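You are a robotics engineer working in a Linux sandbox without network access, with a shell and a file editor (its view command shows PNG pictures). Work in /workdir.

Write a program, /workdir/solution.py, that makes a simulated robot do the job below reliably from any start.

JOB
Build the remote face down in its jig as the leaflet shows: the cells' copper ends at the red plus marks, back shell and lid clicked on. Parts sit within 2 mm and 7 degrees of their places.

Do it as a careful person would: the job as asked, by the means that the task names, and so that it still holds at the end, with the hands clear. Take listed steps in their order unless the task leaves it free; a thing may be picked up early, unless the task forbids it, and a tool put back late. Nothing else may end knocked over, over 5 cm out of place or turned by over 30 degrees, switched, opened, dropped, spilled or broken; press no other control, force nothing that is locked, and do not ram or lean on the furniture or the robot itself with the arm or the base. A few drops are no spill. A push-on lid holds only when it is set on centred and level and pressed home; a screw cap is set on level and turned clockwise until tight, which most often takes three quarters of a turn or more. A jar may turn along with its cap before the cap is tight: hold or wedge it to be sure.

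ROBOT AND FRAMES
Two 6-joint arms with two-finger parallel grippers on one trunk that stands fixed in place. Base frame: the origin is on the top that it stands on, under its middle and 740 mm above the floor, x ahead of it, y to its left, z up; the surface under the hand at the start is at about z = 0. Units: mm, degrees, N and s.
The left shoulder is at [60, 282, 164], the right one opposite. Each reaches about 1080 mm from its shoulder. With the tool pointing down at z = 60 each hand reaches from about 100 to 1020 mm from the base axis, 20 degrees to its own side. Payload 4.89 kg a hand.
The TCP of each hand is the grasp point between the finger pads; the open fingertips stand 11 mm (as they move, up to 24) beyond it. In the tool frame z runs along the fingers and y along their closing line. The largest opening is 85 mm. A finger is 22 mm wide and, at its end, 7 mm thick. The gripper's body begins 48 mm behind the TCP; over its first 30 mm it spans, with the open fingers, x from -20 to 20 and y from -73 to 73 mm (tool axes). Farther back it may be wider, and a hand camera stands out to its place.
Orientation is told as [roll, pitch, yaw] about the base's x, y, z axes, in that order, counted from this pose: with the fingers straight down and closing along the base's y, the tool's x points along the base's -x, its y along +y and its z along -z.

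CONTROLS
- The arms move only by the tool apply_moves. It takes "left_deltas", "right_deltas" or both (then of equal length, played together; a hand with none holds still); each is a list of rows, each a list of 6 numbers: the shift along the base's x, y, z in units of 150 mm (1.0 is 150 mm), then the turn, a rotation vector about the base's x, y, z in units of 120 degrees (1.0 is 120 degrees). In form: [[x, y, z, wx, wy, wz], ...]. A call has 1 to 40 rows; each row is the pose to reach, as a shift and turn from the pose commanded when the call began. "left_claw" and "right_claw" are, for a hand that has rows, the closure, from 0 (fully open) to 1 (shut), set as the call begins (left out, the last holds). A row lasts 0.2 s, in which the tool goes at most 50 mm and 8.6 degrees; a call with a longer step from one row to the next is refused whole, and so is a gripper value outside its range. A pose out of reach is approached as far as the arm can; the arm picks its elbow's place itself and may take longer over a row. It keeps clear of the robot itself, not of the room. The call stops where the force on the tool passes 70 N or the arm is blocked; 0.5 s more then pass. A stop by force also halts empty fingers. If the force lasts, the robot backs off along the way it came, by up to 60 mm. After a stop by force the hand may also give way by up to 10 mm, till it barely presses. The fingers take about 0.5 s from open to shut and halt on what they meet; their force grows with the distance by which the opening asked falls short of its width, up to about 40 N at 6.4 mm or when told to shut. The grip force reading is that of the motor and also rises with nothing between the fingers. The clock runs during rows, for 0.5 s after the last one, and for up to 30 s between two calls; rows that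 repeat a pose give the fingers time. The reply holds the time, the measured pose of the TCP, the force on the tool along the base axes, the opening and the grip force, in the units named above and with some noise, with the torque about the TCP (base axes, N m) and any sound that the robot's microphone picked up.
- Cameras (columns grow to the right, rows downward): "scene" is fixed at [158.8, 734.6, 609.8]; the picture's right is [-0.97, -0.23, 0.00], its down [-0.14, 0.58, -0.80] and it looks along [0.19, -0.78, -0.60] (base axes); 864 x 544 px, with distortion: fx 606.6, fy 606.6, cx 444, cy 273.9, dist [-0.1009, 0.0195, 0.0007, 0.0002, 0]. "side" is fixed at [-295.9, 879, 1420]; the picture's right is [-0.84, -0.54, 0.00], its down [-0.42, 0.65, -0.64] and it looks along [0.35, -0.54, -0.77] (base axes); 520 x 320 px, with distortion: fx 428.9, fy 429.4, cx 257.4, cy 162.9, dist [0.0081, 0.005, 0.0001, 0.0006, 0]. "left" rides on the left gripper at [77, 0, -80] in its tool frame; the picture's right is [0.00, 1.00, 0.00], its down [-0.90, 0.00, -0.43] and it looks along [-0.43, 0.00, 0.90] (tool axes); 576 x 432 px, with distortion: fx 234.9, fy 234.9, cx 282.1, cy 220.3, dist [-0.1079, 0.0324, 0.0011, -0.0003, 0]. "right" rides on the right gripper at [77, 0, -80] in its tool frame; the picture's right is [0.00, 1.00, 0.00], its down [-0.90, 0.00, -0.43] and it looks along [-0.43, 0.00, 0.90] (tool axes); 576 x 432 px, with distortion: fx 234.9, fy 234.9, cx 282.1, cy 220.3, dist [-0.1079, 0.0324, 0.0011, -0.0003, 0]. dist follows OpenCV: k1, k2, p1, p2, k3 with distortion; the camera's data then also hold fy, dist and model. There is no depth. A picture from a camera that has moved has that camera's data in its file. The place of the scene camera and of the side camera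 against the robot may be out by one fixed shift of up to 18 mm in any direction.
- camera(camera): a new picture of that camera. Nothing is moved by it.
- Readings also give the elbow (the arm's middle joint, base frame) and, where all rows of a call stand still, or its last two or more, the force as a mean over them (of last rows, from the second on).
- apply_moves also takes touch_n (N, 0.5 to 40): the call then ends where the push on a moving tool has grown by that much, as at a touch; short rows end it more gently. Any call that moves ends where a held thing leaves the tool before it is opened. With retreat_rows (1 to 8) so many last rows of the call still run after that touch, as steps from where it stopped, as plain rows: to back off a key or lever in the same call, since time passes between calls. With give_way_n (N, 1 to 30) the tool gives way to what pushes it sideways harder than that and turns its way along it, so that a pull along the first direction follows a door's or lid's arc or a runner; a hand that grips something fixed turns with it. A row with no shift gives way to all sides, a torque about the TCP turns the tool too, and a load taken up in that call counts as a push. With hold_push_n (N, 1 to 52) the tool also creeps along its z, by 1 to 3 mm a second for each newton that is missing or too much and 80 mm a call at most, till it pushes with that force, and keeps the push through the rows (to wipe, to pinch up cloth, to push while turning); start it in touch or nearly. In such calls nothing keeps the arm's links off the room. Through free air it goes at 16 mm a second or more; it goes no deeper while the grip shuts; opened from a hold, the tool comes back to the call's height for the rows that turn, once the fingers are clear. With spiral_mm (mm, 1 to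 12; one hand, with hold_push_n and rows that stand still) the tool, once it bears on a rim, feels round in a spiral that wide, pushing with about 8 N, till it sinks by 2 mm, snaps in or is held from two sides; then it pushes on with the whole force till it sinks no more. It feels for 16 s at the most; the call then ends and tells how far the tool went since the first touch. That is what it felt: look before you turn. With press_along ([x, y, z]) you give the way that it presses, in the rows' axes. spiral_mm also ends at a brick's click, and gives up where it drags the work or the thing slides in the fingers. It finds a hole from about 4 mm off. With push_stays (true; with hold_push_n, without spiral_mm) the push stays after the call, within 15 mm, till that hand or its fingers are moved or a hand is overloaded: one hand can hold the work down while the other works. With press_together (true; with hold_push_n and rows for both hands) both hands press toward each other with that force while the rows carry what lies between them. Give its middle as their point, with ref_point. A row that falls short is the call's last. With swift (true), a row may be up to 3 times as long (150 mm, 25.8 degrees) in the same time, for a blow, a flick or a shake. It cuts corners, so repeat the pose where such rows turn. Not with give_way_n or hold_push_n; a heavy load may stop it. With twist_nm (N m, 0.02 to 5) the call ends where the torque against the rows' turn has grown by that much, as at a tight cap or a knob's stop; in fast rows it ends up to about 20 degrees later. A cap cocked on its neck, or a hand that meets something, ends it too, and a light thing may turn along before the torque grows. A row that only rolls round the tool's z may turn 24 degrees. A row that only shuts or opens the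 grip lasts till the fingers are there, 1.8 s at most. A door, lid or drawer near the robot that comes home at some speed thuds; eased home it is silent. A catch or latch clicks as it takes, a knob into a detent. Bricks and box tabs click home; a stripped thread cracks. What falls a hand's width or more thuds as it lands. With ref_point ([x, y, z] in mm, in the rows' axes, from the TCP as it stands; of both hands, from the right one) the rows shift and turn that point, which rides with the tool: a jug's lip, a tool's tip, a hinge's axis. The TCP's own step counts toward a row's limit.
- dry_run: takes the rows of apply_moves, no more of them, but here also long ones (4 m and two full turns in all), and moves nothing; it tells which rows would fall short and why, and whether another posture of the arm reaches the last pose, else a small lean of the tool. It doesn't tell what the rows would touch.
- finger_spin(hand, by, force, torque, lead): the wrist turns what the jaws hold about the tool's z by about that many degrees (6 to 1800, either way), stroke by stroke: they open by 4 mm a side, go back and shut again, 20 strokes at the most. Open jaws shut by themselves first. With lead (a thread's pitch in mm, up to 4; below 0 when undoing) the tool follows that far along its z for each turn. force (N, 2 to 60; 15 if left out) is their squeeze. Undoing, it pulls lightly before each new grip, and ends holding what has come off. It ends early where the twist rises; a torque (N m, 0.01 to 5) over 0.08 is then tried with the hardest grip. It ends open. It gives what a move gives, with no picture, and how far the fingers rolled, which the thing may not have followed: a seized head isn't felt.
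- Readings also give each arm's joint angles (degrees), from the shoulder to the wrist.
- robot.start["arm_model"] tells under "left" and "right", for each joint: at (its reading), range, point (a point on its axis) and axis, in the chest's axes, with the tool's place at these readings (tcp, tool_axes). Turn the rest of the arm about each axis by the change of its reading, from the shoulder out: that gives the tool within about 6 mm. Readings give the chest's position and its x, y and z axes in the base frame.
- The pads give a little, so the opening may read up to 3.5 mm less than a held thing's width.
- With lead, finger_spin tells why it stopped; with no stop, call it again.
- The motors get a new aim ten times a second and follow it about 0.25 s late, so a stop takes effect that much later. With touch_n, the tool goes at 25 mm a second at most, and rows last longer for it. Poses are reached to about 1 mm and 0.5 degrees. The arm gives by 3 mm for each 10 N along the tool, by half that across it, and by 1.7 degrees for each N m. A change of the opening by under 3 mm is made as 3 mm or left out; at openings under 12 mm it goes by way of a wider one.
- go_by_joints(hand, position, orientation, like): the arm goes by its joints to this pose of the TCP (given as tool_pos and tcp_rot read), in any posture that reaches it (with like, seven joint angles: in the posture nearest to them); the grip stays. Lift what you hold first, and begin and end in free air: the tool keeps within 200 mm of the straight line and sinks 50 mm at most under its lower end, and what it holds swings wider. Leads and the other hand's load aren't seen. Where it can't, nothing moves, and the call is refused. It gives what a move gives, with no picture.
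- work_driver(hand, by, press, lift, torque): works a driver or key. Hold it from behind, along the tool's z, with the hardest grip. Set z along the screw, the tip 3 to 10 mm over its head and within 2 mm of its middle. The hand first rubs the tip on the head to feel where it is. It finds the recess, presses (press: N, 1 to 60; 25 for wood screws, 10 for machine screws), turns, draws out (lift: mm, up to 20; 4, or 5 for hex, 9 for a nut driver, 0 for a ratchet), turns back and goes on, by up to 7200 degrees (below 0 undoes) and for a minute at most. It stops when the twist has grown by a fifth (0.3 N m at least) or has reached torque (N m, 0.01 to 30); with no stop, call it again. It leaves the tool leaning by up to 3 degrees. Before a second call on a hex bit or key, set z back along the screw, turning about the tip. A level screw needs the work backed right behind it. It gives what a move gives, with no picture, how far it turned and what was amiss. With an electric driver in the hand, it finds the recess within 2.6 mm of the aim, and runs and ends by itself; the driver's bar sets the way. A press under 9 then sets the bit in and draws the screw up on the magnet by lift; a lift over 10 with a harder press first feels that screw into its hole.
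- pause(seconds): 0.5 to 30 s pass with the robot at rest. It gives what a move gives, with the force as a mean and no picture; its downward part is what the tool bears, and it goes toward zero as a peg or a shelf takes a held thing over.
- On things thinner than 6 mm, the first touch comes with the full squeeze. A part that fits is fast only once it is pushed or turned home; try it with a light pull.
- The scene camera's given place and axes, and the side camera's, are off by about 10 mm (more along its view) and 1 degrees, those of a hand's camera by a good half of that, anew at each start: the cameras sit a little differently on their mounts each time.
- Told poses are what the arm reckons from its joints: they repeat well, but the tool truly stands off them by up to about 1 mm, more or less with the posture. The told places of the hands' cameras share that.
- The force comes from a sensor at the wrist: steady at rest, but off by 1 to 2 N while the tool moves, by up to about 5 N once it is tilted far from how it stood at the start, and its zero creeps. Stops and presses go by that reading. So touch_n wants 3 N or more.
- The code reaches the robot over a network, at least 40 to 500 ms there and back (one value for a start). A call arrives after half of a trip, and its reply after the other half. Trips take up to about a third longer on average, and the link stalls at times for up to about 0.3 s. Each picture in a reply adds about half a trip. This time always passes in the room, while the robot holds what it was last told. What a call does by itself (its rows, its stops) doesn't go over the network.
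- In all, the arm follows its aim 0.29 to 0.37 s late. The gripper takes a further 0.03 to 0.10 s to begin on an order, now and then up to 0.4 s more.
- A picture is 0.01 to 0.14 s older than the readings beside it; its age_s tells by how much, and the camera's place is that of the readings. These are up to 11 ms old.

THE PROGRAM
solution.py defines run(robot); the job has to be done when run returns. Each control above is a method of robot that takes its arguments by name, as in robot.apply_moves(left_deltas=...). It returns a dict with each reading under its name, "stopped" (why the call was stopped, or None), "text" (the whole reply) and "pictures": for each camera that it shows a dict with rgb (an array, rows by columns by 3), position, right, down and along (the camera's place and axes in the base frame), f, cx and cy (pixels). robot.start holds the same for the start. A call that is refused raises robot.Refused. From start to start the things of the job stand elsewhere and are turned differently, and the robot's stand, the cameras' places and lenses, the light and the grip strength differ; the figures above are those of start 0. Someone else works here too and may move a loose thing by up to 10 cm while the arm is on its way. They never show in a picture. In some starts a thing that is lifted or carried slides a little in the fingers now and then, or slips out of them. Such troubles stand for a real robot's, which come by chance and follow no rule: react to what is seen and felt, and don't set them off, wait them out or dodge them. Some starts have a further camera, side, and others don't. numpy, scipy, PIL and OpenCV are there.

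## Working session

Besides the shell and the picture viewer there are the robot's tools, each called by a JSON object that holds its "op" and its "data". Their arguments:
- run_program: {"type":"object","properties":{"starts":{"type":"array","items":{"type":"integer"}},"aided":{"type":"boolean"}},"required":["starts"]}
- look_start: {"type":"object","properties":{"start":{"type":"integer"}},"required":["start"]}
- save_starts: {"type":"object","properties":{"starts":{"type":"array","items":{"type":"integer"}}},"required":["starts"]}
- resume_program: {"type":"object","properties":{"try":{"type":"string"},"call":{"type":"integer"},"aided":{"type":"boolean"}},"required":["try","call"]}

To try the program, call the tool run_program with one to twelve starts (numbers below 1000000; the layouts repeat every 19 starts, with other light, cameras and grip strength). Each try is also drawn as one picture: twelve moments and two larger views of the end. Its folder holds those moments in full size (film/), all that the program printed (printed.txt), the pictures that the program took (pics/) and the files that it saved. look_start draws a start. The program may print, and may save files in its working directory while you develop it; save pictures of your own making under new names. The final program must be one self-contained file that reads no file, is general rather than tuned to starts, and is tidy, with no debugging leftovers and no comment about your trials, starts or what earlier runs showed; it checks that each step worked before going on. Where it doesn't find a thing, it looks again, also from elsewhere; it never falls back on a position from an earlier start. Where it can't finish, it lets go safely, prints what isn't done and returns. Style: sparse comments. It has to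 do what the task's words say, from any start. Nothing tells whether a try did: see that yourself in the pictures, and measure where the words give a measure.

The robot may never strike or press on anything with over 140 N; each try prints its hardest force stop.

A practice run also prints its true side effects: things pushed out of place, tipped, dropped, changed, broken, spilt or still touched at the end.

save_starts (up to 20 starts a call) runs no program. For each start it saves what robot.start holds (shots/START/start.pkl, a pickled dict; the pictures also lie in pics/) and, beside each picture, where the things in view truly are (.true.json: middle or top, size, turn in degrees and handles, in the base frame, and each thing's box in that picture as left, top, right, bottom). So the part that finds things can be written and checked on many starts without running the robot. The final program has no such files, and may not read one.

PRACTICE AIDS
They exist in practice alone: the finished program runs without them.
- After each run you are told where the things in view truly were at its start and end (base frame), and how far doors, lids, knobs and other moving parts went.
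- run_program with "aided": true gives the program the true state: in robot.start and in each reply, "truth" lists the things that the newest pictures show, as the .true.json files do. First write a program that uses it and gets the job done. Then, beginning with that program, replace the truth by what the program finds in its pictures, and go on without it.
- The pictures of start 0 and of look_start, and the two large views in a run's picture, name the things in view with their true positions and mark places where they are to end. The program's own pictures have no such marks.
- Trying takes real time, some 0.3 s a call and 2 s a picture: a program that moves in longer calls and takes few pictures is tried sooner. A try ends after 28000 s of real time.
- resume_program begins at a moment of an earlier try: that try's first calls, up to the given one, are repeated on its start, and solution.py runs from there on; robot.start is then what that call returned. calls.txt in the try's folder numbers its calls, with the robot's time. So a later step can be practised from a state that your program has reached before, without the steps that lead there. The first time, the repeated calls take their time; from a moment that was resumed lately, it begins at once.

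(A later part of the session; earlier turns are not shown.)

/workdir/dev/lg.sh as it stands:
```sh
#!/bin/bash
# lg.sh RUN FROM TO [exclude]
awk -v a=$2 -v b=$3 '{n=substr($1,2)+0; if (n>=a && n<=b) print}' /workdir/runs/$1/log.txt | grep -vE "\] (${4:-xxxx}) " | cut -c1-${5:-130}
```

View /workdir/runs/035_start1910/film.png

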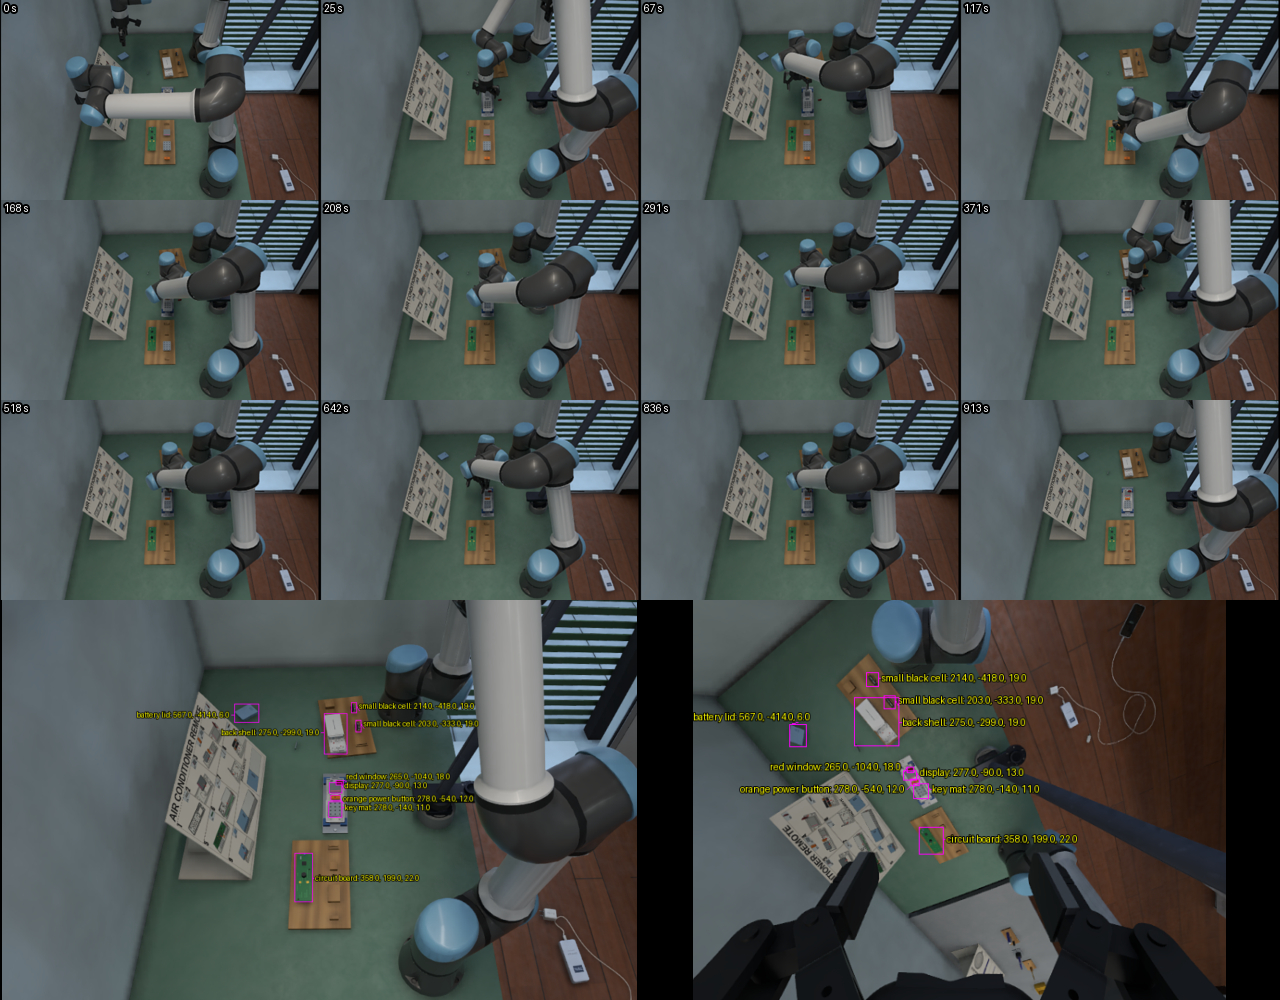

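```bash
cd /workdir; dev/lg.sh 035_start1910 126 320 "KEY|TEXT" 150
```

```text
[126] pressed [ 0.84 -0.35 -0.12  0.26  0.   -0.04] 0.71
[126] == red window (wall 570s, robot 207s)
[127] chose left 4.60 0.00 put
[130] seen 1.85 <208.1 -49.9 0.4 r0.5 p-0.2 y99.2>
[130] part <208.1 -50.1 0.0 r0.0 p-0.1 y99.3> 1
[131] chose left 4.60 0.00 put
[133] seen 1.90 <206.9 -50.0 -1.1 r1.6 p-0.2 y99.5>
[133] joint 1.87 1.90
[133] part <208.1 -49.8 0.4 r0.0 p-0.1 y99.5> 2
[136] grip [-0.6   0.29 -0.27 -0.1   0.3   0.15] 4.30 39.4 [ 0.  -1.3  0.6]
[138] held [ 0.04 -0.34  0.11 -0.07 -0.06  0.98] 4.30
[139] STOP stopped in row 21 (left hand): the held thing left the tool; the commanded pose is now the measured one
[139] TROUBLE stopped in row 21 (left hand): the held thing left the tool; the commanded pose is now the measured one
[143] chose left 4.60 0.00 put
[146] seen 1.08 <273.2 -116.8 19.9 r0.9 p-8.3 y-100.3>
[146] part <275.0 -110.7 13.1 r-0.1 p0.1 y76.6> 1
[147] chose left 4.60 0.00 put
[149] seen 1.31 <273.2 -117.2 18.6 r167.5 p87.2 y-110.5>
[149] joint 1.41 1.46
[149] part <275.9 -105.9 18.7 r-111.2 p-90.0 y-166.1> 2
[150] chose left 22.00 0 hand over
[152] seen 1.30 <275.6 -105.6 18.7 r-44.0 p-87.1 y128.3>
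[152] joint 1.41 1.36
[152] part <275.7 -105.8 18.3 r-93.8 p-89.9 y177.1> 3
[152] TROUBLE something is in the way of the fingers
[156] chose left 22.00 0 hand over
[159] seen 1.17 <274.4 -104.6 21.3 r64.6 p-87.9 y18.7>
[159] part <273.4 -103.8 23.1 r27.3 p-83.0 y55.2> 1
[160] chose left 22.00 0 hand over
[162] seen 1.32 <275.7 -105.8 17.9 r24.0 p-86.2 y58.6>
[162] joint 1.37 1.41
[162] part <275.7 -105.5 18.6 r28.9 p-90.0 y54.3> 2
[163] chose left 22.00 0 hand over
[165] seen 1.26 <275.7 -105.5 18.8 r28.5 p-86.8 y54.0>
[165] joint 1.36 1.33
[165] part <275.6 -105.5 19.0 r7.8 p-90.0 y75.5> 3
[165] TROUBLE something is in the way of the fingers
[169] chose left 0.00 0.00 drag
[172] seen 1.19 <274.6 -106.3 20.4 r87.2 p-88.6 y-3.2>
[172] part <274.2 -117.0 17.0 r-0.4 p90.0 y84.6> 1
[173] chose left 22.00 0 hand over
[175] seen 1.06 <274.6 -114.5 14.7 r-14.9 p87.0 y67.6>
[175] joint 1.37 1.40
[175] part <274.3 -117.3 18.9 r-12.3 p-90.0 y-84.2> 2
[176] chose left 22.00 0 hand over
[178] seen 1.28 <274.4 -117.3 18.2 r37.4 p-87.8 y-134.6>
[178] joint 1.38 1.42
[178] part <274.4 -117.3 18.5 r-10.4 p-90.0 y-86.0> 3
[178] TROUBLE something is in the way of the fingers
[183] chose right 22.00 0 hand over
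[186] seen 1.16 <273.6 -116.4 16.4 r-13.5 p-86.2 y-83.3>
[186] part <275.0 -117.0 17.0 r-73.9 p89.9 y8.4> 1
[187] chose right 22.00 0 hand over
[189] seen 1.05 <274.6 -115.7 16.2 r29.1 p87.2 y112.3>
[189] joint 1.38 1.41
[189] part <274.5 -117.2 18.5 r5.3 p-90.0 y-102.4> 2
[190] chose right 22.00 0 hand over
[192] seen 1.26 <274.5 -116.8 17.6 r-14.1 p-87.6 y-82.3>
[192] joint 1.39 1.41
[192] part <274.4 -117.2 18.3 r12.3 p-90.0 y-109.4> 3
[192] TROUBLE something is in the way of the fingers
[196] chose right 0.00 0.00 drag
[199] seen 1.22 <274.2 -116.6 17.3 r-42.2 p-88.5 y-53.7>
[199] part <274.0 -116.4 17.1 r-5.9 p-89.9 y-91.2> 1
[200] chose right 0.00 0.00 drag
[202] seen 1.09 <273.1 -118.8 21.9 r59.2 p-87.8 y-157.1>
[202] joint 1.36 1.27
[202] part <274.4 -117.2 18.6 r6.7 p-90.0 y-103.1> 2
[202] drag <-41.6 17.2 0.0 r0.0 p0.0 y0.0>
[205] dragged [ 0.11 -0.61 15.3   0.1  -0.    0.  ]
[209] chose right 0.00 0.00 drag
[212] seen 1.09 <265.4 -107.1 19.9 r84.5 p-2.5 y-89.7>
[212] part <265.9 -107.9 25.6 r-84.3 p1.9 y90.5> 1
[213] chose right 0.00 0.00 drag
[215] seen 1.05 <264.9 -107.5 26.5 r-85.4 p0.6 y85.8>
[215] joint 1.11 0.86
[215] part <265.8 -107.1 24.1 r-84.1 p3.8 y89.2> 2
[215] drag <-41.6 17.2 0.0 r0.0 p0.0 y0.0>
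[217] TROUBLE it is not under the fingers
[221] chose right 0.00 0.00 drag
[224] seen 1.06 <267.0 -106.0 20.9 r-75.4 p0.6 y94.1>
[224] part <267.2 -106.6 21.6 r-74.1 p1.4 y92.5> 1
[225] chose right 0.00 0.00 drag
[227] seen 1.06 <265.3 -108.1 25.8 r-76.2 p4.4 y88.9>
[227] joint 1.07 0.97
[227] part <266.7 -105.1 19.5 r-73.9 p6.1 y91.8> 2
[227] drag <-41.6 17.2 0.0 r0.0 p0.0 y0.0>
[230] dragged [-1.23  0.66 19.96  0.    0.   -0.  ]
[234] chose right 4.60 1040.00 put
[237] seen 0.78 <257.8 -109.4 7.4 r89.9 p-1.5 y86.0>
[244] spot red window 1.16 <264.4 -108.8 18.3 r99.0 p-86.8 y169.1>
[244] at <264.3 -108.8 17.9 r156.1 p-90.0 y111.7> 1
[245] chose right 22.00 0 hand over
[248] seen 1.48 <266.9 -110.7 24.2 r-93.2 p-88.2 y0.3>
[248] part <263.6 -108.5 17.1 r-4.6 p-90.0 y-88.4> 1
[249] chose right 22.00 0 hand over
[251] seen 1.24 <264.6 -108.7 17.8 r12.0 p-85.6 y-103.8>
[251] joint 1.40 1.34
[251] part <264.5 -109.0 18.6 r26.0 p-90.0 y-118.3> 2
[251] TROUBLE something is in the way of the fingers
[255] chose right 22.00 0 hand over
[258] seen 1.54 <267.0 -110.9 24.4 r-117.6 p-88.2 y25.4>
[258] part <263.4 -108.6 17.1 r-36.0 p-89.9 y-58.2> 1
[259] chose right 22.00 0 hand over
[261] seen 1.20 <264.7 -109.2 18.7 r-46.8 p-86.6 y-44.8>
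[261] joint 1.43 1.36
[261] part <264.6 -109.3 19.1 r14.0 p-90.0 y-106.6> 2
[261] TROUBLE something is in the way of the fingers
[266] chose left 22.00 0 hand over
[269] seen 1.36 <265.2 -109.9 20.0 r156.0 p-88.8 y111.3>
[269] part <263.7 -109.0 17.2 r-32.2 p-90.0 y-60.7> 1
[270] chose left 22.00 0 hand over
[273] seen 1.24 <264.9 -108.9 17.8 r-29.4 p-84.7 y-61.2>
[273] joint 1.45 1.34
[273] part <264.7 -109.6 18.9 r18.2 p-90.0 y-110.0> 2
[273] TROUBLE something is in the way of the fingers
[277] chose left 0.00 0.00 drag
[280] seen 1.20 <263.2 -109.6 20.8 r-102.7 p-87.4 y10.6>
[280] part <264.0 -108.8 17.0 r99.2 p89.9 y-172.5> 1
[281] chose left 0.00 0.00 drag
[283] seen 0.83 <264.4 -109.6 16.5 r163.2 p84.5 y-111.4>
[283] joint 1.31 1.30
[283] part <264.8 -109.0 18.0 r-97.5 p-90.0 y5.3> 2
[284] chose left 0.00 0.00 drag
[286] seen 1.15 <264.1 -108.5 19.4 r-57.7 p-89.3 y-34.4>
[286] joint 1.30 1.24
[286] part <264.4 -109.1 18.3 r-97.4 p-90.0 y5.0> 3
[286] drag <-45.0 0.0 0.0 r0.0 p0.0 y0.0>
[289] dragged [ 0.25  0.07 20.2  -0.   -0.1  -0.5 ]
[293] chose left 0.00 0.00 drag
[296] seen 0.83 <264.5 -97.0 18.4 r102.5 p1.0 y11.2>
[296] part <262.7 -97.4 20.1 r105.8 p11.2 y10.1> 1
[297] chose left 0.00 0.00 drag
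[299] seen 0.77 <279.2 -74.5 6.7 r-1.6 p2.5 y-91.2>
[305] spot red window 0.78 <250.2 -101.2 4.9 r94.8 p-0.9 y134.6>
[320] spot red window 0.85 <266.9 -98.3 24.2 r4.9 p-1.3 y80.6>
```

```bash
cd /workdir; cat dev/t41.py; sed -n 60,246p src/p2_models.py
```

```text
from dv import *
ims=[]
for a in sys.argv[1:]:
    run,tag=a.split(':'); D=pickle.load(open(f'../runs/{run}/shots.pkl','rb'))
    for s in D['shots']:
        if s['tag'].startswith(tag) or str(s['call']) in tag.split(','):
            im=np.ascontiguousarray(s['picture']['rgb'][::-1,::-1,::-1]); k=int(os.environ.get('K',0))
            if k: im=im[216-k*3//4:216+k*3//4,288-k:288+k]
            im=cv2.resize(im,(int(os.environ.get('S',400)),int(os.environ.get('S',400))*3//4),interpolation=cv2.INTER_AREA if not k else cv2.INTER_CUBIC); cv2.putText(im,f"{run[-2:]} {s['call']} {s['tag']}",(3,14),0,.45,(0,255,255),1); ims.append(im)
cv2.imwrite('../tmp/a.png',grid(ims[:int(os.environ.get('N',12))],int(os.environ.get('C',3))))
def flat_outline(colour, half_y, height):
    """The same for a thin part that lies on its face."""
    inside, outside = ([(0, y, x + height / 2) for x, y, _ in ring(height / 2 + m, half_y + m, 0)] for m in (-2, 3.5))
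    return [(colour, 1, inside), (colour, -1, outside), ('ground', -0.5, inside), ('ground', 0.5, outside)]


def end_outline(colour, half_x, half_y, height):
    """The same for a thin part that stands on its end."""
    inside = [(-half_x / 2, y, x + height / 2) for x, y, _ in patch(2 - height / 2, height / 2 - 2, 2 - half_y, half_y - 2, 0, 3, 5)]
    outside = [[(x, y, z + height / 2) for x, z, _ in ring(half_x + 2.5, height / 2 + 2.5, 0)] for y in (half_y, -half_y)]
    return [(colour, 1, inside), (colour, -0.7, *outside), ('ground', -0.5, inside),
            ('ground', 0.4, [(0, y, x + height / 2) for x, y, _ in ring(height / 2 + 3.5, half_y + 3.5, 0)])]


UPRIGHT, FLAT, ON_END, OVERTURNED = 'upright', 'flat', 'on end', 'overturned'
UPSIDE_DOWN = pose(pitch=180)


class Model:
    """Edges for exact fits, boxes for hiding and collisions, colour probes for searches.

    A probe is (colour, weight, points[, points]); of paired points the poorer match counts.
    Each posture has its own probes: a thin part may lie flat or stand on its end, others may lie upside down.
    Searches start from the rests (on the table or a stand), the perches (on the work) and, after a fall, the tumbles.
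    The doubt is taken off the score of a part that other things easily resemble.
    """

    def __init__(self, name, edges, boxes, probes=(), rests=(pose(),), perches=(), tumbles=(), fallen=None, symmetric=False, doubt=0.0):
        self.name, self.rests, self.perches, self.tumbles, self.doubt = name, list(rests), list(perches), list(tumbles), doubt
        self.edges = np.array(edges, float).reshape(-1, 10)
        self.boxes = np.array(boxes, float).reshape(-1, 6)
        self.probes = {posture: [(p[0], p[1], np.array(p[2:], float)) for p in group]
                       for posture, group in {UPRIGHT: probes, **(fallen or {})}.items()}
        self.low, self.high = self.boxes[:, 0::2].min(0), self.boxes[:, 1::2].max(0)
        self.middle = (self.low + self.high) / 2
        self.bounds = np.c_[self.low - 3, self.high + 3].reshape(1, 6)
        self.corners = np.array(list(itertools.product(*zip(self.low, self.high))))
        self.hull = lattice(np.c_[self.low, self.high])
        self.symmetries = [pose(), pose(yaw=180)][:1 + symmetric]

    def posture(self, T):
        fit = {UPRIGHT: abs(T[2, 2]), FLAT: abs(T[2, 0]), ON_END: abs(T[2, 1]), OVERTURNED: -2 * T[2, 2] - 0.3}
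        return max(self.probes, key=fit.get)

    def lies_flat(self, T):
        return self.posture(T) == FLAT

    def grounded(self, T):
        return shifted(T, z=-apply(T, self.corners)[:, 2].min())

    def footprint(self, T):
        """An upright box round the part, and its frame."""
        frame = pose(*T[:2, 3], 0, yaw_of(T))
        corners = apply(inv(frame) @ T, self.corners)
        return np.c_[corners.min(0), corners.max(0)].reshape(1, 6), frame

    def half_turned(self, T, axis):
        return T @ pose(*self.middle, **{axis: 180}) @ pose(*-self.middle)


KEYS = [((i - 1.5) * 12.5, (j - 1) * 12.5) for i in range(4) for j in range(3)]

JIG = Model(
    'front shell',
    both_sides(line((61, 32.75, 13), (84, 32.75, 13), 0.6) + line((84, 13.7, 13), (84, 32.75, 13), 0.6)
               + line((61, 25.6, 13), (61, 32.75, 13), 0.6) + line((77, 13.7, 13), (84, 13.7, 13), 0.6)
               + line((84, 13.7, 4.6), (84, 32.75, 4.6), 0.6) + line((61, 25.6, 4.6), (61, 32.75, 4.6), 0.6)
               + uprights((61, 84), 32.75, 4.6, 13), (1, -1))
    + rectangle(0, 0, 4.6, 104.5, 34.2, 2)
    + [e for x, y in KEYS for e in rectangle(x - 31.2, y, 11, 3.5, 5, 2)]
    + rectangle(9, 0, 11, 4.8, 11.3, 2) + rectangle(45, 0, 11, 15.4, 14.4, 2),
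    [[-104.5, 104.5, -34.2, 34.2, 0, 4.6], [-76.4, 76.4, -25.2, 25.2, 9, 11]]
    + mirrored([[61, 84, 25.3, 32.75, 4.6, 13], [76.8, 84, 13.7, 32.75, 4.6, 13]], (1, -1))
    + mirrored([[-76.4, 76.4, 23.2, 25.2, 9, 16], [74.5, 76.4, 8.3, 25.2, 9, 16], [-76.4, -74.5, -1, 25.2, 9, 16],
                [24.7, 65.3, 17.3, 19.3, 9, 14], [24.7, 26.7, -1, 19.3, 9, 14], [63.3, 65.3, -1, 19.3, 9, 14],
                [69.3, 71.3, 5, 13.4, 9, 16], [18, 23, 10.5, 15.5, 9, 16.1], [-65.5, -60.5, 9.5, 14.5, 9, 16.1]])
    + [[19.3, 21.7, -14.2, -11.8, 16, 20], [-64.2, -61.8, 10.8, 13.2, 16, 20]],
    [('navy', 2, [(i * x, j * y, 13) for i in (1, -1) for j in (1, -1)
                  for x, y in ((64, 29), (70, 29), (76, 29), (81, 29), (80.5, 22), (80.5, 16.5))]),
     ('navy', -1, [(i * x, j * y, 13) for i in (1, -1) for j in (1, -1) for x, y in ((54, 29), (92, 22), (70, 19), (81, 5))]),
     ('neutral', 1, patch(-100, 100, -8, 8, 8, 9, 2))])

DISPLAY = Model(
    'display', rectangle(0, 0, 4.3, 18, 17) + rectangle(0, 0, 0, 18, 17) + rectangle(-15.25, 0, 4.8, 1.75, 14),
    [[-18, 18, -17, 17, 0, 4.3]],
    [('pink', 1, patch(-15.2, -15.2, -12.5, 12.5, 4.6, 1, 8)), ('neutral', 1, patch(-10, 15.5, -14.5, 14.5, 4.3, 4, 4)),
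     ('pink', -0.5, patch(-15.2, -15.2, -16, 16, 4.6, 1, 2) + patch(-11, -11, -12, 12, 4.3, 1, 2)),
     ('spot', -0.4, patch(-9, 13, -12, 12, 4.3, 5, 5)), ('neutral', -0.3, ring(20.5, 19.5, 4.3), ring(20.5, 19.5, 0))],
    [pose(z=17), pose()], [pose(z=12)])

MAT = Model(
    'key mat',
    rectangle(0, 0, 3.3, 25, 19, 3) + rectangle(0, 0, 0, 25, 19, 3) + [e for x, y in KEYS for e in circle(x, y, 3.5, 1.75)],
    [[-25, 25, -19, 19, 0, 3.3], [-22, 22, -17, 17, -3, 0]],
    outline('neutral', 25, 19, 3.3, 2.5)
    + [('spot', 1, [(x, y, 3.4) for x, y in KEYS]), ('spot', -1, patch(-12.5, 12.5, -6.25, 6.25, 3.3, 3, 2))],
    [pose(z=20), pose(z=3)], symmetric=True)

BUTTON = Model(
    'power button',
    rectangle(0, 0, 4, 6.5, 14, 2) + rectangle(0, 0, 0, 6.5, 14, 2) + rectangle(0, 0, -4, 4.5, 11, 2) + circle(0, 0, 4.2, 1.75, 12),
    [[-6.4, 6.4, -13.8, 13.8, 0, 4], [-4.5, 4.5, -11, 11, -4, 0]],
    outline('orange', 6.4, 13.8, 4, 2) + [('spot', 0.3, [(0, 0, 4.1)])], [pose(z=21), pose(z=4)],
    tumbles=[UPSIDE_DOWN, pose(pitch=70)], symmetric=True,
    fallen={OVERTURNED: outline('orange', 6.4, 13.8, 4, 2) + [('orange', 0.3, *[[p] for p in patch(-2.5, 2.5, -2.5, 2.5, -2, 3, 3)])]})

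WINDOW_PROFILE = [(-2.3, 0), (-2.3, 11), (0.1, 11), (0.1, 8), (1.9, 8), (2.3, 3), (2.3, 0)]
WINDOW = Model(
    'red window',
    both_sides([e for z in (0, 11.5) for a, b in zip(WINDOW_PROFILE, WINDOW_PROFILE[1:]) for e in line((*a, z), (*b, z), 0.2)])
    + uprights((-2.3, 0.1), 11, 0, 11.5) + uprights((1.9,), 8, 0, 11.5),
    [[-2.3, 0.1, -11, 11, 0, 11.5], [-1, 1.9, -8, 8, 0, 11.5], [-1, 2.3, -3, 3, 0, 11.5]],
    [('red', 1, patch(-1.2, 1.2, -7, 7, 11.5, 2, 4) + patch(-1.1, -1.1, -10, 10, 11.5, 1, 2) + patch(0, 0, -7, 7, 5, 1, 4)),
     ('red', -0.7, ring(4.8, 13.5, 11.5), ring(4.8, 13.5, 0)),
     ('ground', -0.5, patch(-1.2, 1.2, -7, 7, 11.5, 2, 4)), ('ground', 0.4, patch(-5, 5, -14, 14, 11.5, 2, 2))],
    [pose(), pose(z=8), pose(z=2.3, pitch=90), pose(z=2.3, pitch=-90), pose(z=11, roll=90)],
    [pose(z=13), pose(z=17, pitch=90), pose(z=17, pitch=-90)],
    fallen={FLAT: flat_outline('red', 11, 11.5), ON_END: end_outline('red', 2.3, 11, 11.5)})

BOARD = Model(
    'circuit board',
    rectangle(0, 0, 1.6, 67, 20, 2) + rectangle(0, 0, 0, 67, 20, 2) + both_sides(rectangle(-15, 9.5, 1.8, 3.25, 3.25) * 2)
    + circle(21.5, -13, 1.6, 1.8) + circle(-62, 12, 1.6, 1.8) + circle(3, 0, 9.6, 6, 24) + rectangle(38.5, 0, 3, 5.8, 5.8),
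    [[-67, 67, -20, 20, 0, 1.6], [-2, 8, -5, 5, 1, 9.6], [32.7, 44.3, -5.8, 5.8, 1, 3]],
    outline('green', 67, 20, 1.6, 3)
    + [('green', -0.5, patch(-15, -15, -9.5, 9.5, 1.8, 1, 2) + patch(36, 41, -3, 3, 3, 2, 2) + [(3, 0, 9.6)]),
       ('green', 0.5, patch(15, 15, -12, 12, 1.6, 1, 2) + patch(-41, -36, -3, 3, 1.6, 2, 2))], [pose(z=17), pose(z=2)])

BACK = Model(
    'back shell',
    both_sides(line((-15.8, 25.2, 17.5), (76.4, 25.2, 17.5), 1) + line((-76.4, 25.2, 8.3), (-16, 25.2, 8.3), 1)
               + line((-76.4, 25.2, 0), (76.4, 25.2, 0), 1) + line((76.4, 0, 17.5), (76.4, 25.2, 17.5), 0.6)
               + line((-15.8, 0, 17.5), (-15.8, 25.2, 17.5), 0.6) + line((-76.4, 0, 8.3), (-76.4, 25.2, 8.3), 0.6)
               + line((-76.4, 0, 0), (-76.4, 25.2, 0), 0.6) + line((76.4, 8.3, 0), (76.4, 25.2, 0), 0.6))
    + uprights((76.4,), 25.2, 0, 17.5) + uprights((-76.4,), 25.2, 0, 8.3)
    + plus_mark(-36, 9.5, 5.1) + plus_mark(-52, -9.5, 5.1),
    [[-15.8, 76.4, -25.2, 25.2, 0, 17.5], [-76.4, 0, -25.2, 25.2, 0, 5], [-76.4, -74.4, -25.2, 25.2, 0, 8.3],
     [-21.5, -15, -23, 23, 0, 14.7], [-72, -64.3, -17, 17, 0, 10.7], [-70, 70, -23, 23, -4, 0]]
    + mirrored([[-76.4, 0, 23.2, 25.2, 0, 8.3]]
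               + [[x - 2.2, x + 2.2, y - 1, y + 1, 0, 10] for x in (-58, -30) for y in (2.9, 16.1)]),
    [('neutral', 1, patch(-12, 73, -22, 22, 17.5, 7, 3) + patch(-73, -26, -21, 21, 7, 4, 2)),
     ('neutral', -1, ring(80.4, 29.2, 17.5), ring(80.4, 29.2, 0)),
     ('spot', 0.4, [(-36, 9.5, 5), (-52, -9.5, 5)]), ('spot', -0.4, patch(0, 66, -15, 15, 17.5, 6, 2))],
    [pose(z=12), pose(z=4)], [pose(z=21)])

PLATE_TOP = patch(0, 0, -13, 13, 10.5, 1, 10)
PAST_PLATE = patch(0, 0, -19, 19, 10.5, 1, 2) + patch(0, 0, -23, 23, 10.5, 1, 2)
PLATE = Model(
    'contact plate', rectangle(0, 0, 10.5, 1.0, 14.7) + rectangle(0, 0, 0, 1.5, 15),
    [[-1.5, 1.5, -15, 15, 0, 10.5]],
    [('sheen', 0.7, PLATE_TOP), ('spot', 0.4, PLATE_TOP), ('brown', -0.8, PLATE_TOP), ('red', -1, PLATE_TOP), ('navy', -1, PLATE_TOP),
     ('ground', 0.6, patch(-6, -6, -12, 12, 10.5, 1, 5) + PAST_PLATE, patch(6, 6, -12, 12, 10.5, 1, 5) + PAST_PLATE),
     ('sheen', -0.5, PAST_PLATE), ('spot', -0.4, PAST_PLATE), ('spot', -0.6, ring(7, 20, 10.5), ring(7, 20, 0))],
    [pose(), pose(z=8), pose(z=1.5, pitch=90), pose(z=6, roll=24), pose(z=6, roll=-24)],
    [pose(z=22), pose(z=27, pitch=90), pose(z=35, pitch=90)],
    fallen={FLAT: flat_outline('neutral', 15, 10.5)}, symmetric=True, doubt=0.15)

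CELL = Model(
    'cell', line((-22, 0, 0), (21, 0, 0), 1, 5.1) + line((-22, 0, 0), (21, 0, 0), 1, -5.1)
    + [e for x in (-21.5, 12.0, 21.0) for e in hoop(x, 5.1)],
    [[-22.1, 22.1, -3.6, 3.6, -3.6, 3.6], [-22.1, 22.1, -5.1, 5.1, -0.1, 0.1], [-22.1, 22.1, -0.1, 0.1, -5.1, 5.1]],
    [('copper', 1, patch(15, 19, -2.5, 2.5, 1, 3, 3)), ('neutral', 0.6, patch(-18, 8, -3, 3, 1, 7, 2)),
     ('dark', 0.6, patch(-18, 8, -3.5, 3.5, 0, 7, 2)), ('dark', -0.6, patch(-18, 8, -9, 9, 0, 7, 2)),
     ('copper', -0.4, patch(15, 19, -9, 9, 0, 2, 2) + [(27, 0, 0)]), ('dark', -0.2, patch(-28, -28, -2, 2, 0, 1, 3))],
    [pose(z=19), pose(z=5.1)], [pose(z=30)])

LID = Model(
    'battery lid',
    rectangle(0, 0, 9.2, 30, 25.1, 1) + both_sides(line((-30, 25.1, 0), (30, 25.1, 0), 1) + line((-30, 0, 0), (-30, 25.1, 0), 1))
    + both_sides(line((-28, 23.1, 0), (30, 23.1, 0), 1) + line((-28, 0, 0), (-28, 23.1, 0), 1) + line((30, 0, 7.2), (30, 23.1, 7.2), 1))
    + uprights((-30, 30), 25.1, 0, 9.2) + [e for x in (17.4, 20, 22.6) for e in line((x, -9, 9.2), (x, 9, 9.2), 1)],
    [[-30, 30, -25.1, 25.1, 7.2, 9.2], [-30, -28, -25.1, 25.1, 0, 9.2]]
    + mirrored([[-30, 30, 23.1, 25.1, 0, 9.2], [-12, 12, 21.9, 23.1, -3.8, 9.2]]),
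    outline('blue', 30, 25.1, 9.2, 2.5), [pose(z=3.8)], [pose(z=16), pose(z=29)], [UPSIDE_DOWN],
    {OVERTURNED: outline('blue', 30, 25.1, 9.2, 2.5)})

SHEET = [(x, -96 + 0.51 * z, z) for x in np.linspace(-203, 203, 11) for z in (8, 20)]
BEFORE_SHEET = patch(-203, 203, -104, -104, 0, 11, 1) + patch(-218, 218, -100, -92, 0, 2, 3)
LEAFLET = Model(
    'leaflet', [], [[-210, 210, -97 + 0.51 * z, 97, z, z + 15] for z in range(0, 265, 15)],
    [('paper', 1, SHEET), ('table', -1, SHEET), ('table', 1, BEFORE_SHEET), ('paper', -1, BEFORE_SHEET)])


def finger_model(opening):
    y, tip = opening / 2, tip_reach(opening)
    edges = line((-PAD_HALF, y, tip - 34), (-PAD_HALF, y, tip - 4)) + line((-7, y, tip), (7, y, tip)) * 2
    return Model('fingers', both_sides(edges), gripper_boxes(opening)[:2])
```

```bash
cd /workdir; sed -n 215,427p src/p3_vision.py; sed -n 362,378p src/p5_task.py; cd dev; K=90 S=420 N=9 python t41.py 035_start1910:139,146,149,152,175,189,212,251,296
```

```text
def fit_edges(model, guess, views, spread, screens=(), axes=pose(), reaches=(3, 2, 1.5, 1.5)):
    """Refines a pose; also returns the share of the visible edges that lie where the model has them."""
    at, x = varied(model, guess, axes), np.zeros(6)
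    for reach in reaches:
        found = [view.find_edges(model, at(x), reach, screens) for view in views]
        weights = np.concatenate([f[3] for f in found])
        if weights.sum() < 5:
            return guess, 0.0

        def errors(x):
            T = at(x)
            return np.concatenate([view.edge_errors(f, T) for view, f in zip(views, found)])
        x, _ = solve(errors, weights, x, spread, max(0.35, reach / 4), 2)
    return at(x), float(np.mean(weights * np.exp(-0.5 * (errors(x) / 0.5) ** 2)))


def climb(model, guess, score, spread, axes=pose(), rounds=5):
    """Random search for a better pose."""
    at, x, random = varied(model, guess, axes), np.zeros(6), np.random.default_rng(0)
    for k in range(rounds):
        tries = x + random.normal(size=(300, 6)) * spread * 0.6 ** k
        tries[0] = x
        x = tries[score(at(tries)).argmax()]
    return at(x)


def colour_match(model, views, poses, blur=0.7):
    return sum(view.match(model, poses, blur) for view in views) / len(views)


def refine(model, guess, views, spread, screens=()):
    """Brings a rough pose onto the part by colours and edges; returns a score, 2 at best, and the pose."""
    edges = [view.visible_edges(model, guess, screens) for view in views]
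    T = climb(model, guess, lambda poses: sum(view.match(model, poses) + view.edge_match(e, poses)
                                              for view, e in zip(views, edges)), np.array(spread) * (np.array(spread) > 0.6))
    T, quality = fit_edges(model, T, views, spread, screens)
    return quality + colour_match(model, views, T[None])[0], T


def thinned(points, spacing):
    return points[np.sort(np.unique(np.round(points[:, :2] / spacing) @ [1, 1e5], return_index=True)[1])]


def search(model, views, rests, where=None, count=3, effort=30000):
    """Rough poses, anywhere in the first view, at which the colours suit the model best."""
    turns = twist(np.outer(np.arange(0, 360 / len(model.symmetries), 7.5), np.eye(6)[5]))
    view, starts, scores = views[0], [], []
    for rest in rests:
        colour, _, points = model.probes[model.posture(rest)][0]
        anchor = points[0][norm(points[0] - model.middle).argmin()]
        like = view.likeness(colour, 0.7) * view.free
        pixels = np.argwhere(like > 0.45)
        if not len(pixels):
            continue
        pixels = pixels[np.argsort(-view.likeness(colour, 1.5)[tuple(pixels.T)])]
        seeds, spacing = thinned(view.on_plane(pixels[:, ::-1], apply(rest, anchor)[2]), 2.0), 2.0
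        seeds = seeds[where(seeds)] if where else seeds
        while len(seeds) * len(turns) > effort:
            spacing *= 1.2
            seeds = thinned(seeds, spacing)
        if len(seeds):
            poses = np.repeat((turns @ rest)[None], len(seeds), 0)
            poses[..., :3, 3] += seeds[:, None] - carry(turns @ rest, anchor[None])[:, 0]
            starts.append(poses.reshape(-1, 4, 4))
            scores.append(colour_match(model, views, starts[-1], 1.5))
    if not starts:
        return []
    starts, scores, found = np.concatenate(starts), np.concatenate(scores), []
    while len(found) < count and scores.max() > 0.2:
        best = scores.argmax()
        found.append(climb(model, starts[best], functools.partial(colour_match, model, views), np.array([4, 4, 0, 0, 0, 4]), rounds=4))
        pixels = view.project(carry(starts, model.middle[None])[:, 0])
        scores[norm(pixels - pixels[best]) < 0.6 * norm(view.project(apply(found[-1], model.corners)) - pixels[best]).max()] = 0
    return found


def recognise(model, views, doubts, guesses=()):
    """The likeliest pose of a part in any of the views, as (score, pose, view).

    Each doubt is (model, pose, penalty): something else is there, or the part was looked for there in vain.
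    """
    fits = []
    for view in views:
        def penalty(points):
            return sum(cost * view.hidden(points, T, other.bounds) for other, T, cost in doubts) + np.zeros(len(points))
        for T in [*guesses, *search(model, [view], model.rests, lambda p: penalty(p) == 0),
                  *search(model, [view], model.rests + model.perches, lambda p: penalty(p) > 0, 2)]:
            score, T = refine(model, T, [view], [2, 2, 3, 2, 2, 3])
            score -= penalty(apply(T, model.middle)[None])[0] + model.doubt * (1 + 1.5 * model.lies_flat(T))
            fits.append((score, T, view))
    return max(fits, key=first, default=(0, None, None))


def at_rest(model, T, rest, eye):
    """The pose that looks like T from the eye, but lies as the rest does."""
    middle, level = apply(T, model.middle), apply(rest, model.middle)
    axis = int(model.posture(rest) != ON_END)
    U = pose(yaw=np.angle(complex(*T[:2, axis]) / complex(*rest[:2, axis]), deg=True)) @ rest
    return shifted(U, *(eye + (middle - eye) * (eye[2] - level[2]) / (eye[2] - middle[2]) - apply(U, model.middle)))


def sunk(model, T, screens):
    """How far the pose has the part inside the table, or its middle inside the work."""
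    in_work = lift_over(apply(T, model.middle)[None], [(other.boxes, at) for other, at in screens], 0)
    return max(in_work, -1 - apply(T, model.edges[:, :3])[:, 2].min())


def after_fall(model, guess, views, screens):
    """Fits of a part that lies near the guess, but may have landed at any height, tilted or upside down."""
    view, fits, tilted = views[0], [], 0.18 if model.lies_flat(guess) else 0.08
    middle = view.project(apply(guess, model.middle)[None])
    reach = 1.5 * norm(view.project(apply(guess, model.corners)) - middle).max()
    lies = {tuple(np.round(rest[2, :3])): rest for rest in model.rests if model.posture(rest) in (model.posture(guess), UPRIGHT)}
    for lie in map(model.grounded, [*lies.values(), *model.tumbles]):
        rough = [T for z in range(0, 36, 4)
                 for T in search(model, views, [shifted(lie, z=z)], lambda p: norm(view.project(p) - middle) < reach, 1, 4000)]
        for T in sorted(rough, key=lambda T: -colour_match(model, views, T[None])[0])[:2]:
            for U in [T, model.half_turned(T, 'yaw')][:3 - len(model.symmetries)]:
                for spread, doubt in (([2, 2, 3, 0.2, 0.2, 3], 0.02), ([3, 3, 4, 12, 12, 4], tilted), ([2, 2, 2, 5, 5, 3], tilted)):
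                    score, U = refine(model, U, views, spread, screens)
                    fits.append((score - doubt, U))
    return fits


def settle_on(model, guess, views, screens=(), disturbed=False):
    """The best of the ways in which the part may lie at about this place, as (score, pose)."""
    eye, flat = views[0].camera[:3, 3], model.lies_flat(guess)
    guesses = [guess] if flat or len(model.symmetries) > 1 else [guess, model.half_turned(guess, 'yaw')]
    rests = [rest for rest in model.rests + model.perches if model.posture(rest) == model.posture(guess)] or [model.grounded(UPSIDE_DOWN)]
    fits = [refine(model, at_rest(model, T, rest, eye), views, [2, 2, 0.4, 0.4, 0.4, 3], screens) for T in guesses for rest in rests]
    for T in guesses + [max(fits, key=first)[1]]:
        score, T = refine(model, T, views, [3, 3, 3, 4, 4, 4], screens)
        fits.append((score - (0.15 if len(views) == 1 or flat or model is PLATE else 0.06), T))
    if len(views) > 1 and (disturbed or max(fits, key=first)[0] < CONVINCING):
        fits += after_fall(model, guess, views, screens)
    score, T = max(((score - 0.15 * min(sunk(model, T, screens), 4), T) for score, T in fits), key=first)
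    if flat and T[:3, 2] @ guess[:3, 2] < 0:
        T = model.half_turned(T, 'roll')
    return score, T


def track(model, held, view):
    """How a held part sits in the fingers now, given how it sat before."""
    guess = view.tool @ held
    edges = view.visible_edges(model, guess)

    def unlikely(poses):
        return 0.006 * norm(carry(poses, model.corners) - apply(guess, model.corners)).mean(1) ** 1.5
    slid = climb(model, guess, lambda poses: view.edge_match(edges, poses) + 0.3 * view.match(model, poses) - unlikely(poses),
                 np.array([4, 0, 3, 0, 7, 0]), view.tool)
    T, quality = fit_edges(model, guess, [view], [1, 0.4, 0.5, 0.7, 2, 0.6], axes=view.tool)
    slid, better = fit_edges(model, slid, [view], [1, 0.4, 1, 0.7, 2, 0.6], axes=view.tool)
    return inv(view.tool) @ (slid if better - unlikely(slid[None])[0] > quality + 0.1 else T)


def cramped(T, view):
    """Whether something stands close to the foot of a part that lies flat."""
    points = [(0, y, -z) for y in np.linspace(-20, 20, 9) for z in (5, 9, 13, 17)]
    ground, seen = view.sample(view.likeness('table' if T[2, 3] < 7 else 'ground'), T, points), view.sample(view.free, T, points)
    return ((1 - ground) * seen).mean() > 0.1


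def bareness(model, T, view, way):
    """How much bare table the view shows on this side of the part; anything else counts against it."""
    swept = np.vstack([apply(T, model.corners)[:, :2], apply(T, model.middle)[:2] + 18 * compass(12)])
    points = np.vstack([np.c_[swept, np.zeros(len(swept))] + distance * way for distance in range(10, 61, 10)])
    seen = view.sample(view.free, pose(), points) * ~view.hidden(points, T, model.bounds)
    return (seen * (view.sample(view.likeness('table', 1.5), pose(), points) - 0.88)).mean()


def table_points(view):
    bare = cv2.erode(view.likeness('table', 2), np.ones((3, 3)))
    points = view.on_plane(view.grid[bare[view.grid[..., 1], view.grid[..., 0]] > 0.6], 0)
    return points[points[:, 0] > 100]


def find_leaflet(views):
    def score(poses):
        return sum(view.match(LEAFLET, poses, 1.5, masked=False) for view in views)
    poses = twist([(x, y, 0, 0, 0, yaw) for x in range(480, 720, 8) for y in range(-300, 301, 40) for yaw in range(-130, -49, 4)])
    T = poses[score(poses).argmax()]
    for _ in range(3):
        T = climb(LEAFLET, T, score, np.array([80, 4, 0, 0, 0, 1.5]), T)
    return T


def find_jig(view):
    """The best fit of the jig; till the camera's mount is known, the jig may seem higher or lower than it is."""
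    rough = [T for z in (-20, -10, 0, 10, 20) for T in search(JIG, [view], [pose(z=z)], count=1, effort=15000)]
    fits = [refine(JIG, U, [view], [5, 5, 5, 2, 2, 2]) for T in rough for U in (T, JIG.half_turned(T, 'yaw'))]
    return max(fits, key=first, default=(0, None))


def fit_mount(hand, views, jig_poses):
    """Finds how the camera truly sits on the hand, from views of the jig and of the fingers."""
    jig = pose(*np.mean([T[:2, 3] for T in jig_poses], 0), 0, yaw_of(jig_poses[0]))
    spread = [20, 20, 0.4, 0.1, 0.1, 5, 10, 10, 10, 2, 2, 2]
    x = np.zeros(12)
    jig_edges = [view.find_edges(JIG, T, 1.5) for view, T in zip(views, jig_poses)]
    finger_edges = []
    for scale, reach in ((30, 0), (3, 0), (0.7, 3), (0.5, 2), (0.35, 1.5), (0.35, 1.5)):
        if reach:
            jig_edges = [view.find_edges(JIG, jig @ twist(x[:6]), reach) for view in views]
            finger_edges = [view.find_edges(finger_model(view.opening), view.tool, reach) for view in views]

        def errors(x):
            T, mount = jig @ twist(x[:6]), NOMINAL_MOUNT @ twist(x[6:])
            return np.concatenate([v.edge_errors(f, T, v.tool @ mount) for v, f in zip(views, jig_edges)]
                                  + [v.edge_errors(f, v.tool, v.tool @ mount) for v, f in zip(views, finger_edges)])
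        weights = np.concatenate([f[3] for f in jig_edges + finger_edges])
        x, _ = solve(errors, weights, x, spread, scale)
        hand.mount = NOMINAL_MOUNT @ twist(x[6:])
    return jig @ twist(x[:6]), float(np.mean(weights * np.exp(-0.5 * (errors(x) / 0.5) ** 2)))
        hand.move(shifted(hand.tool, z=13), 8)

    def drag_clear(self, step, T, grip, views):
        """Drags a part that can't be gripped where it lies toward the open table."""
        inward = OPEN_TABLE - T[:3, 3]

        def merit(way):
            return (sum(bareness(step.model, T, view, way) for view in views) + 0.03 * way @ inward / max(norm(inward), 100)
                    - (self.hand.clearance(shifted(T @ grip.tool, *DRAG_LENGTH * way), 0) < 3))
        motion = pose(*DRAG_LENGTH * max(np.c_[compass(16), np.zeros(16)], key=merit))
        note('drag', motion)
        self.drag(step.model, T, grip, motion)
        self.places[step] = self.landing(step.model, motion @ T)

    def landing(self, model, T):
        """Where a part that is let go at T is to be expected."""
        U = model.grounded(T)
```

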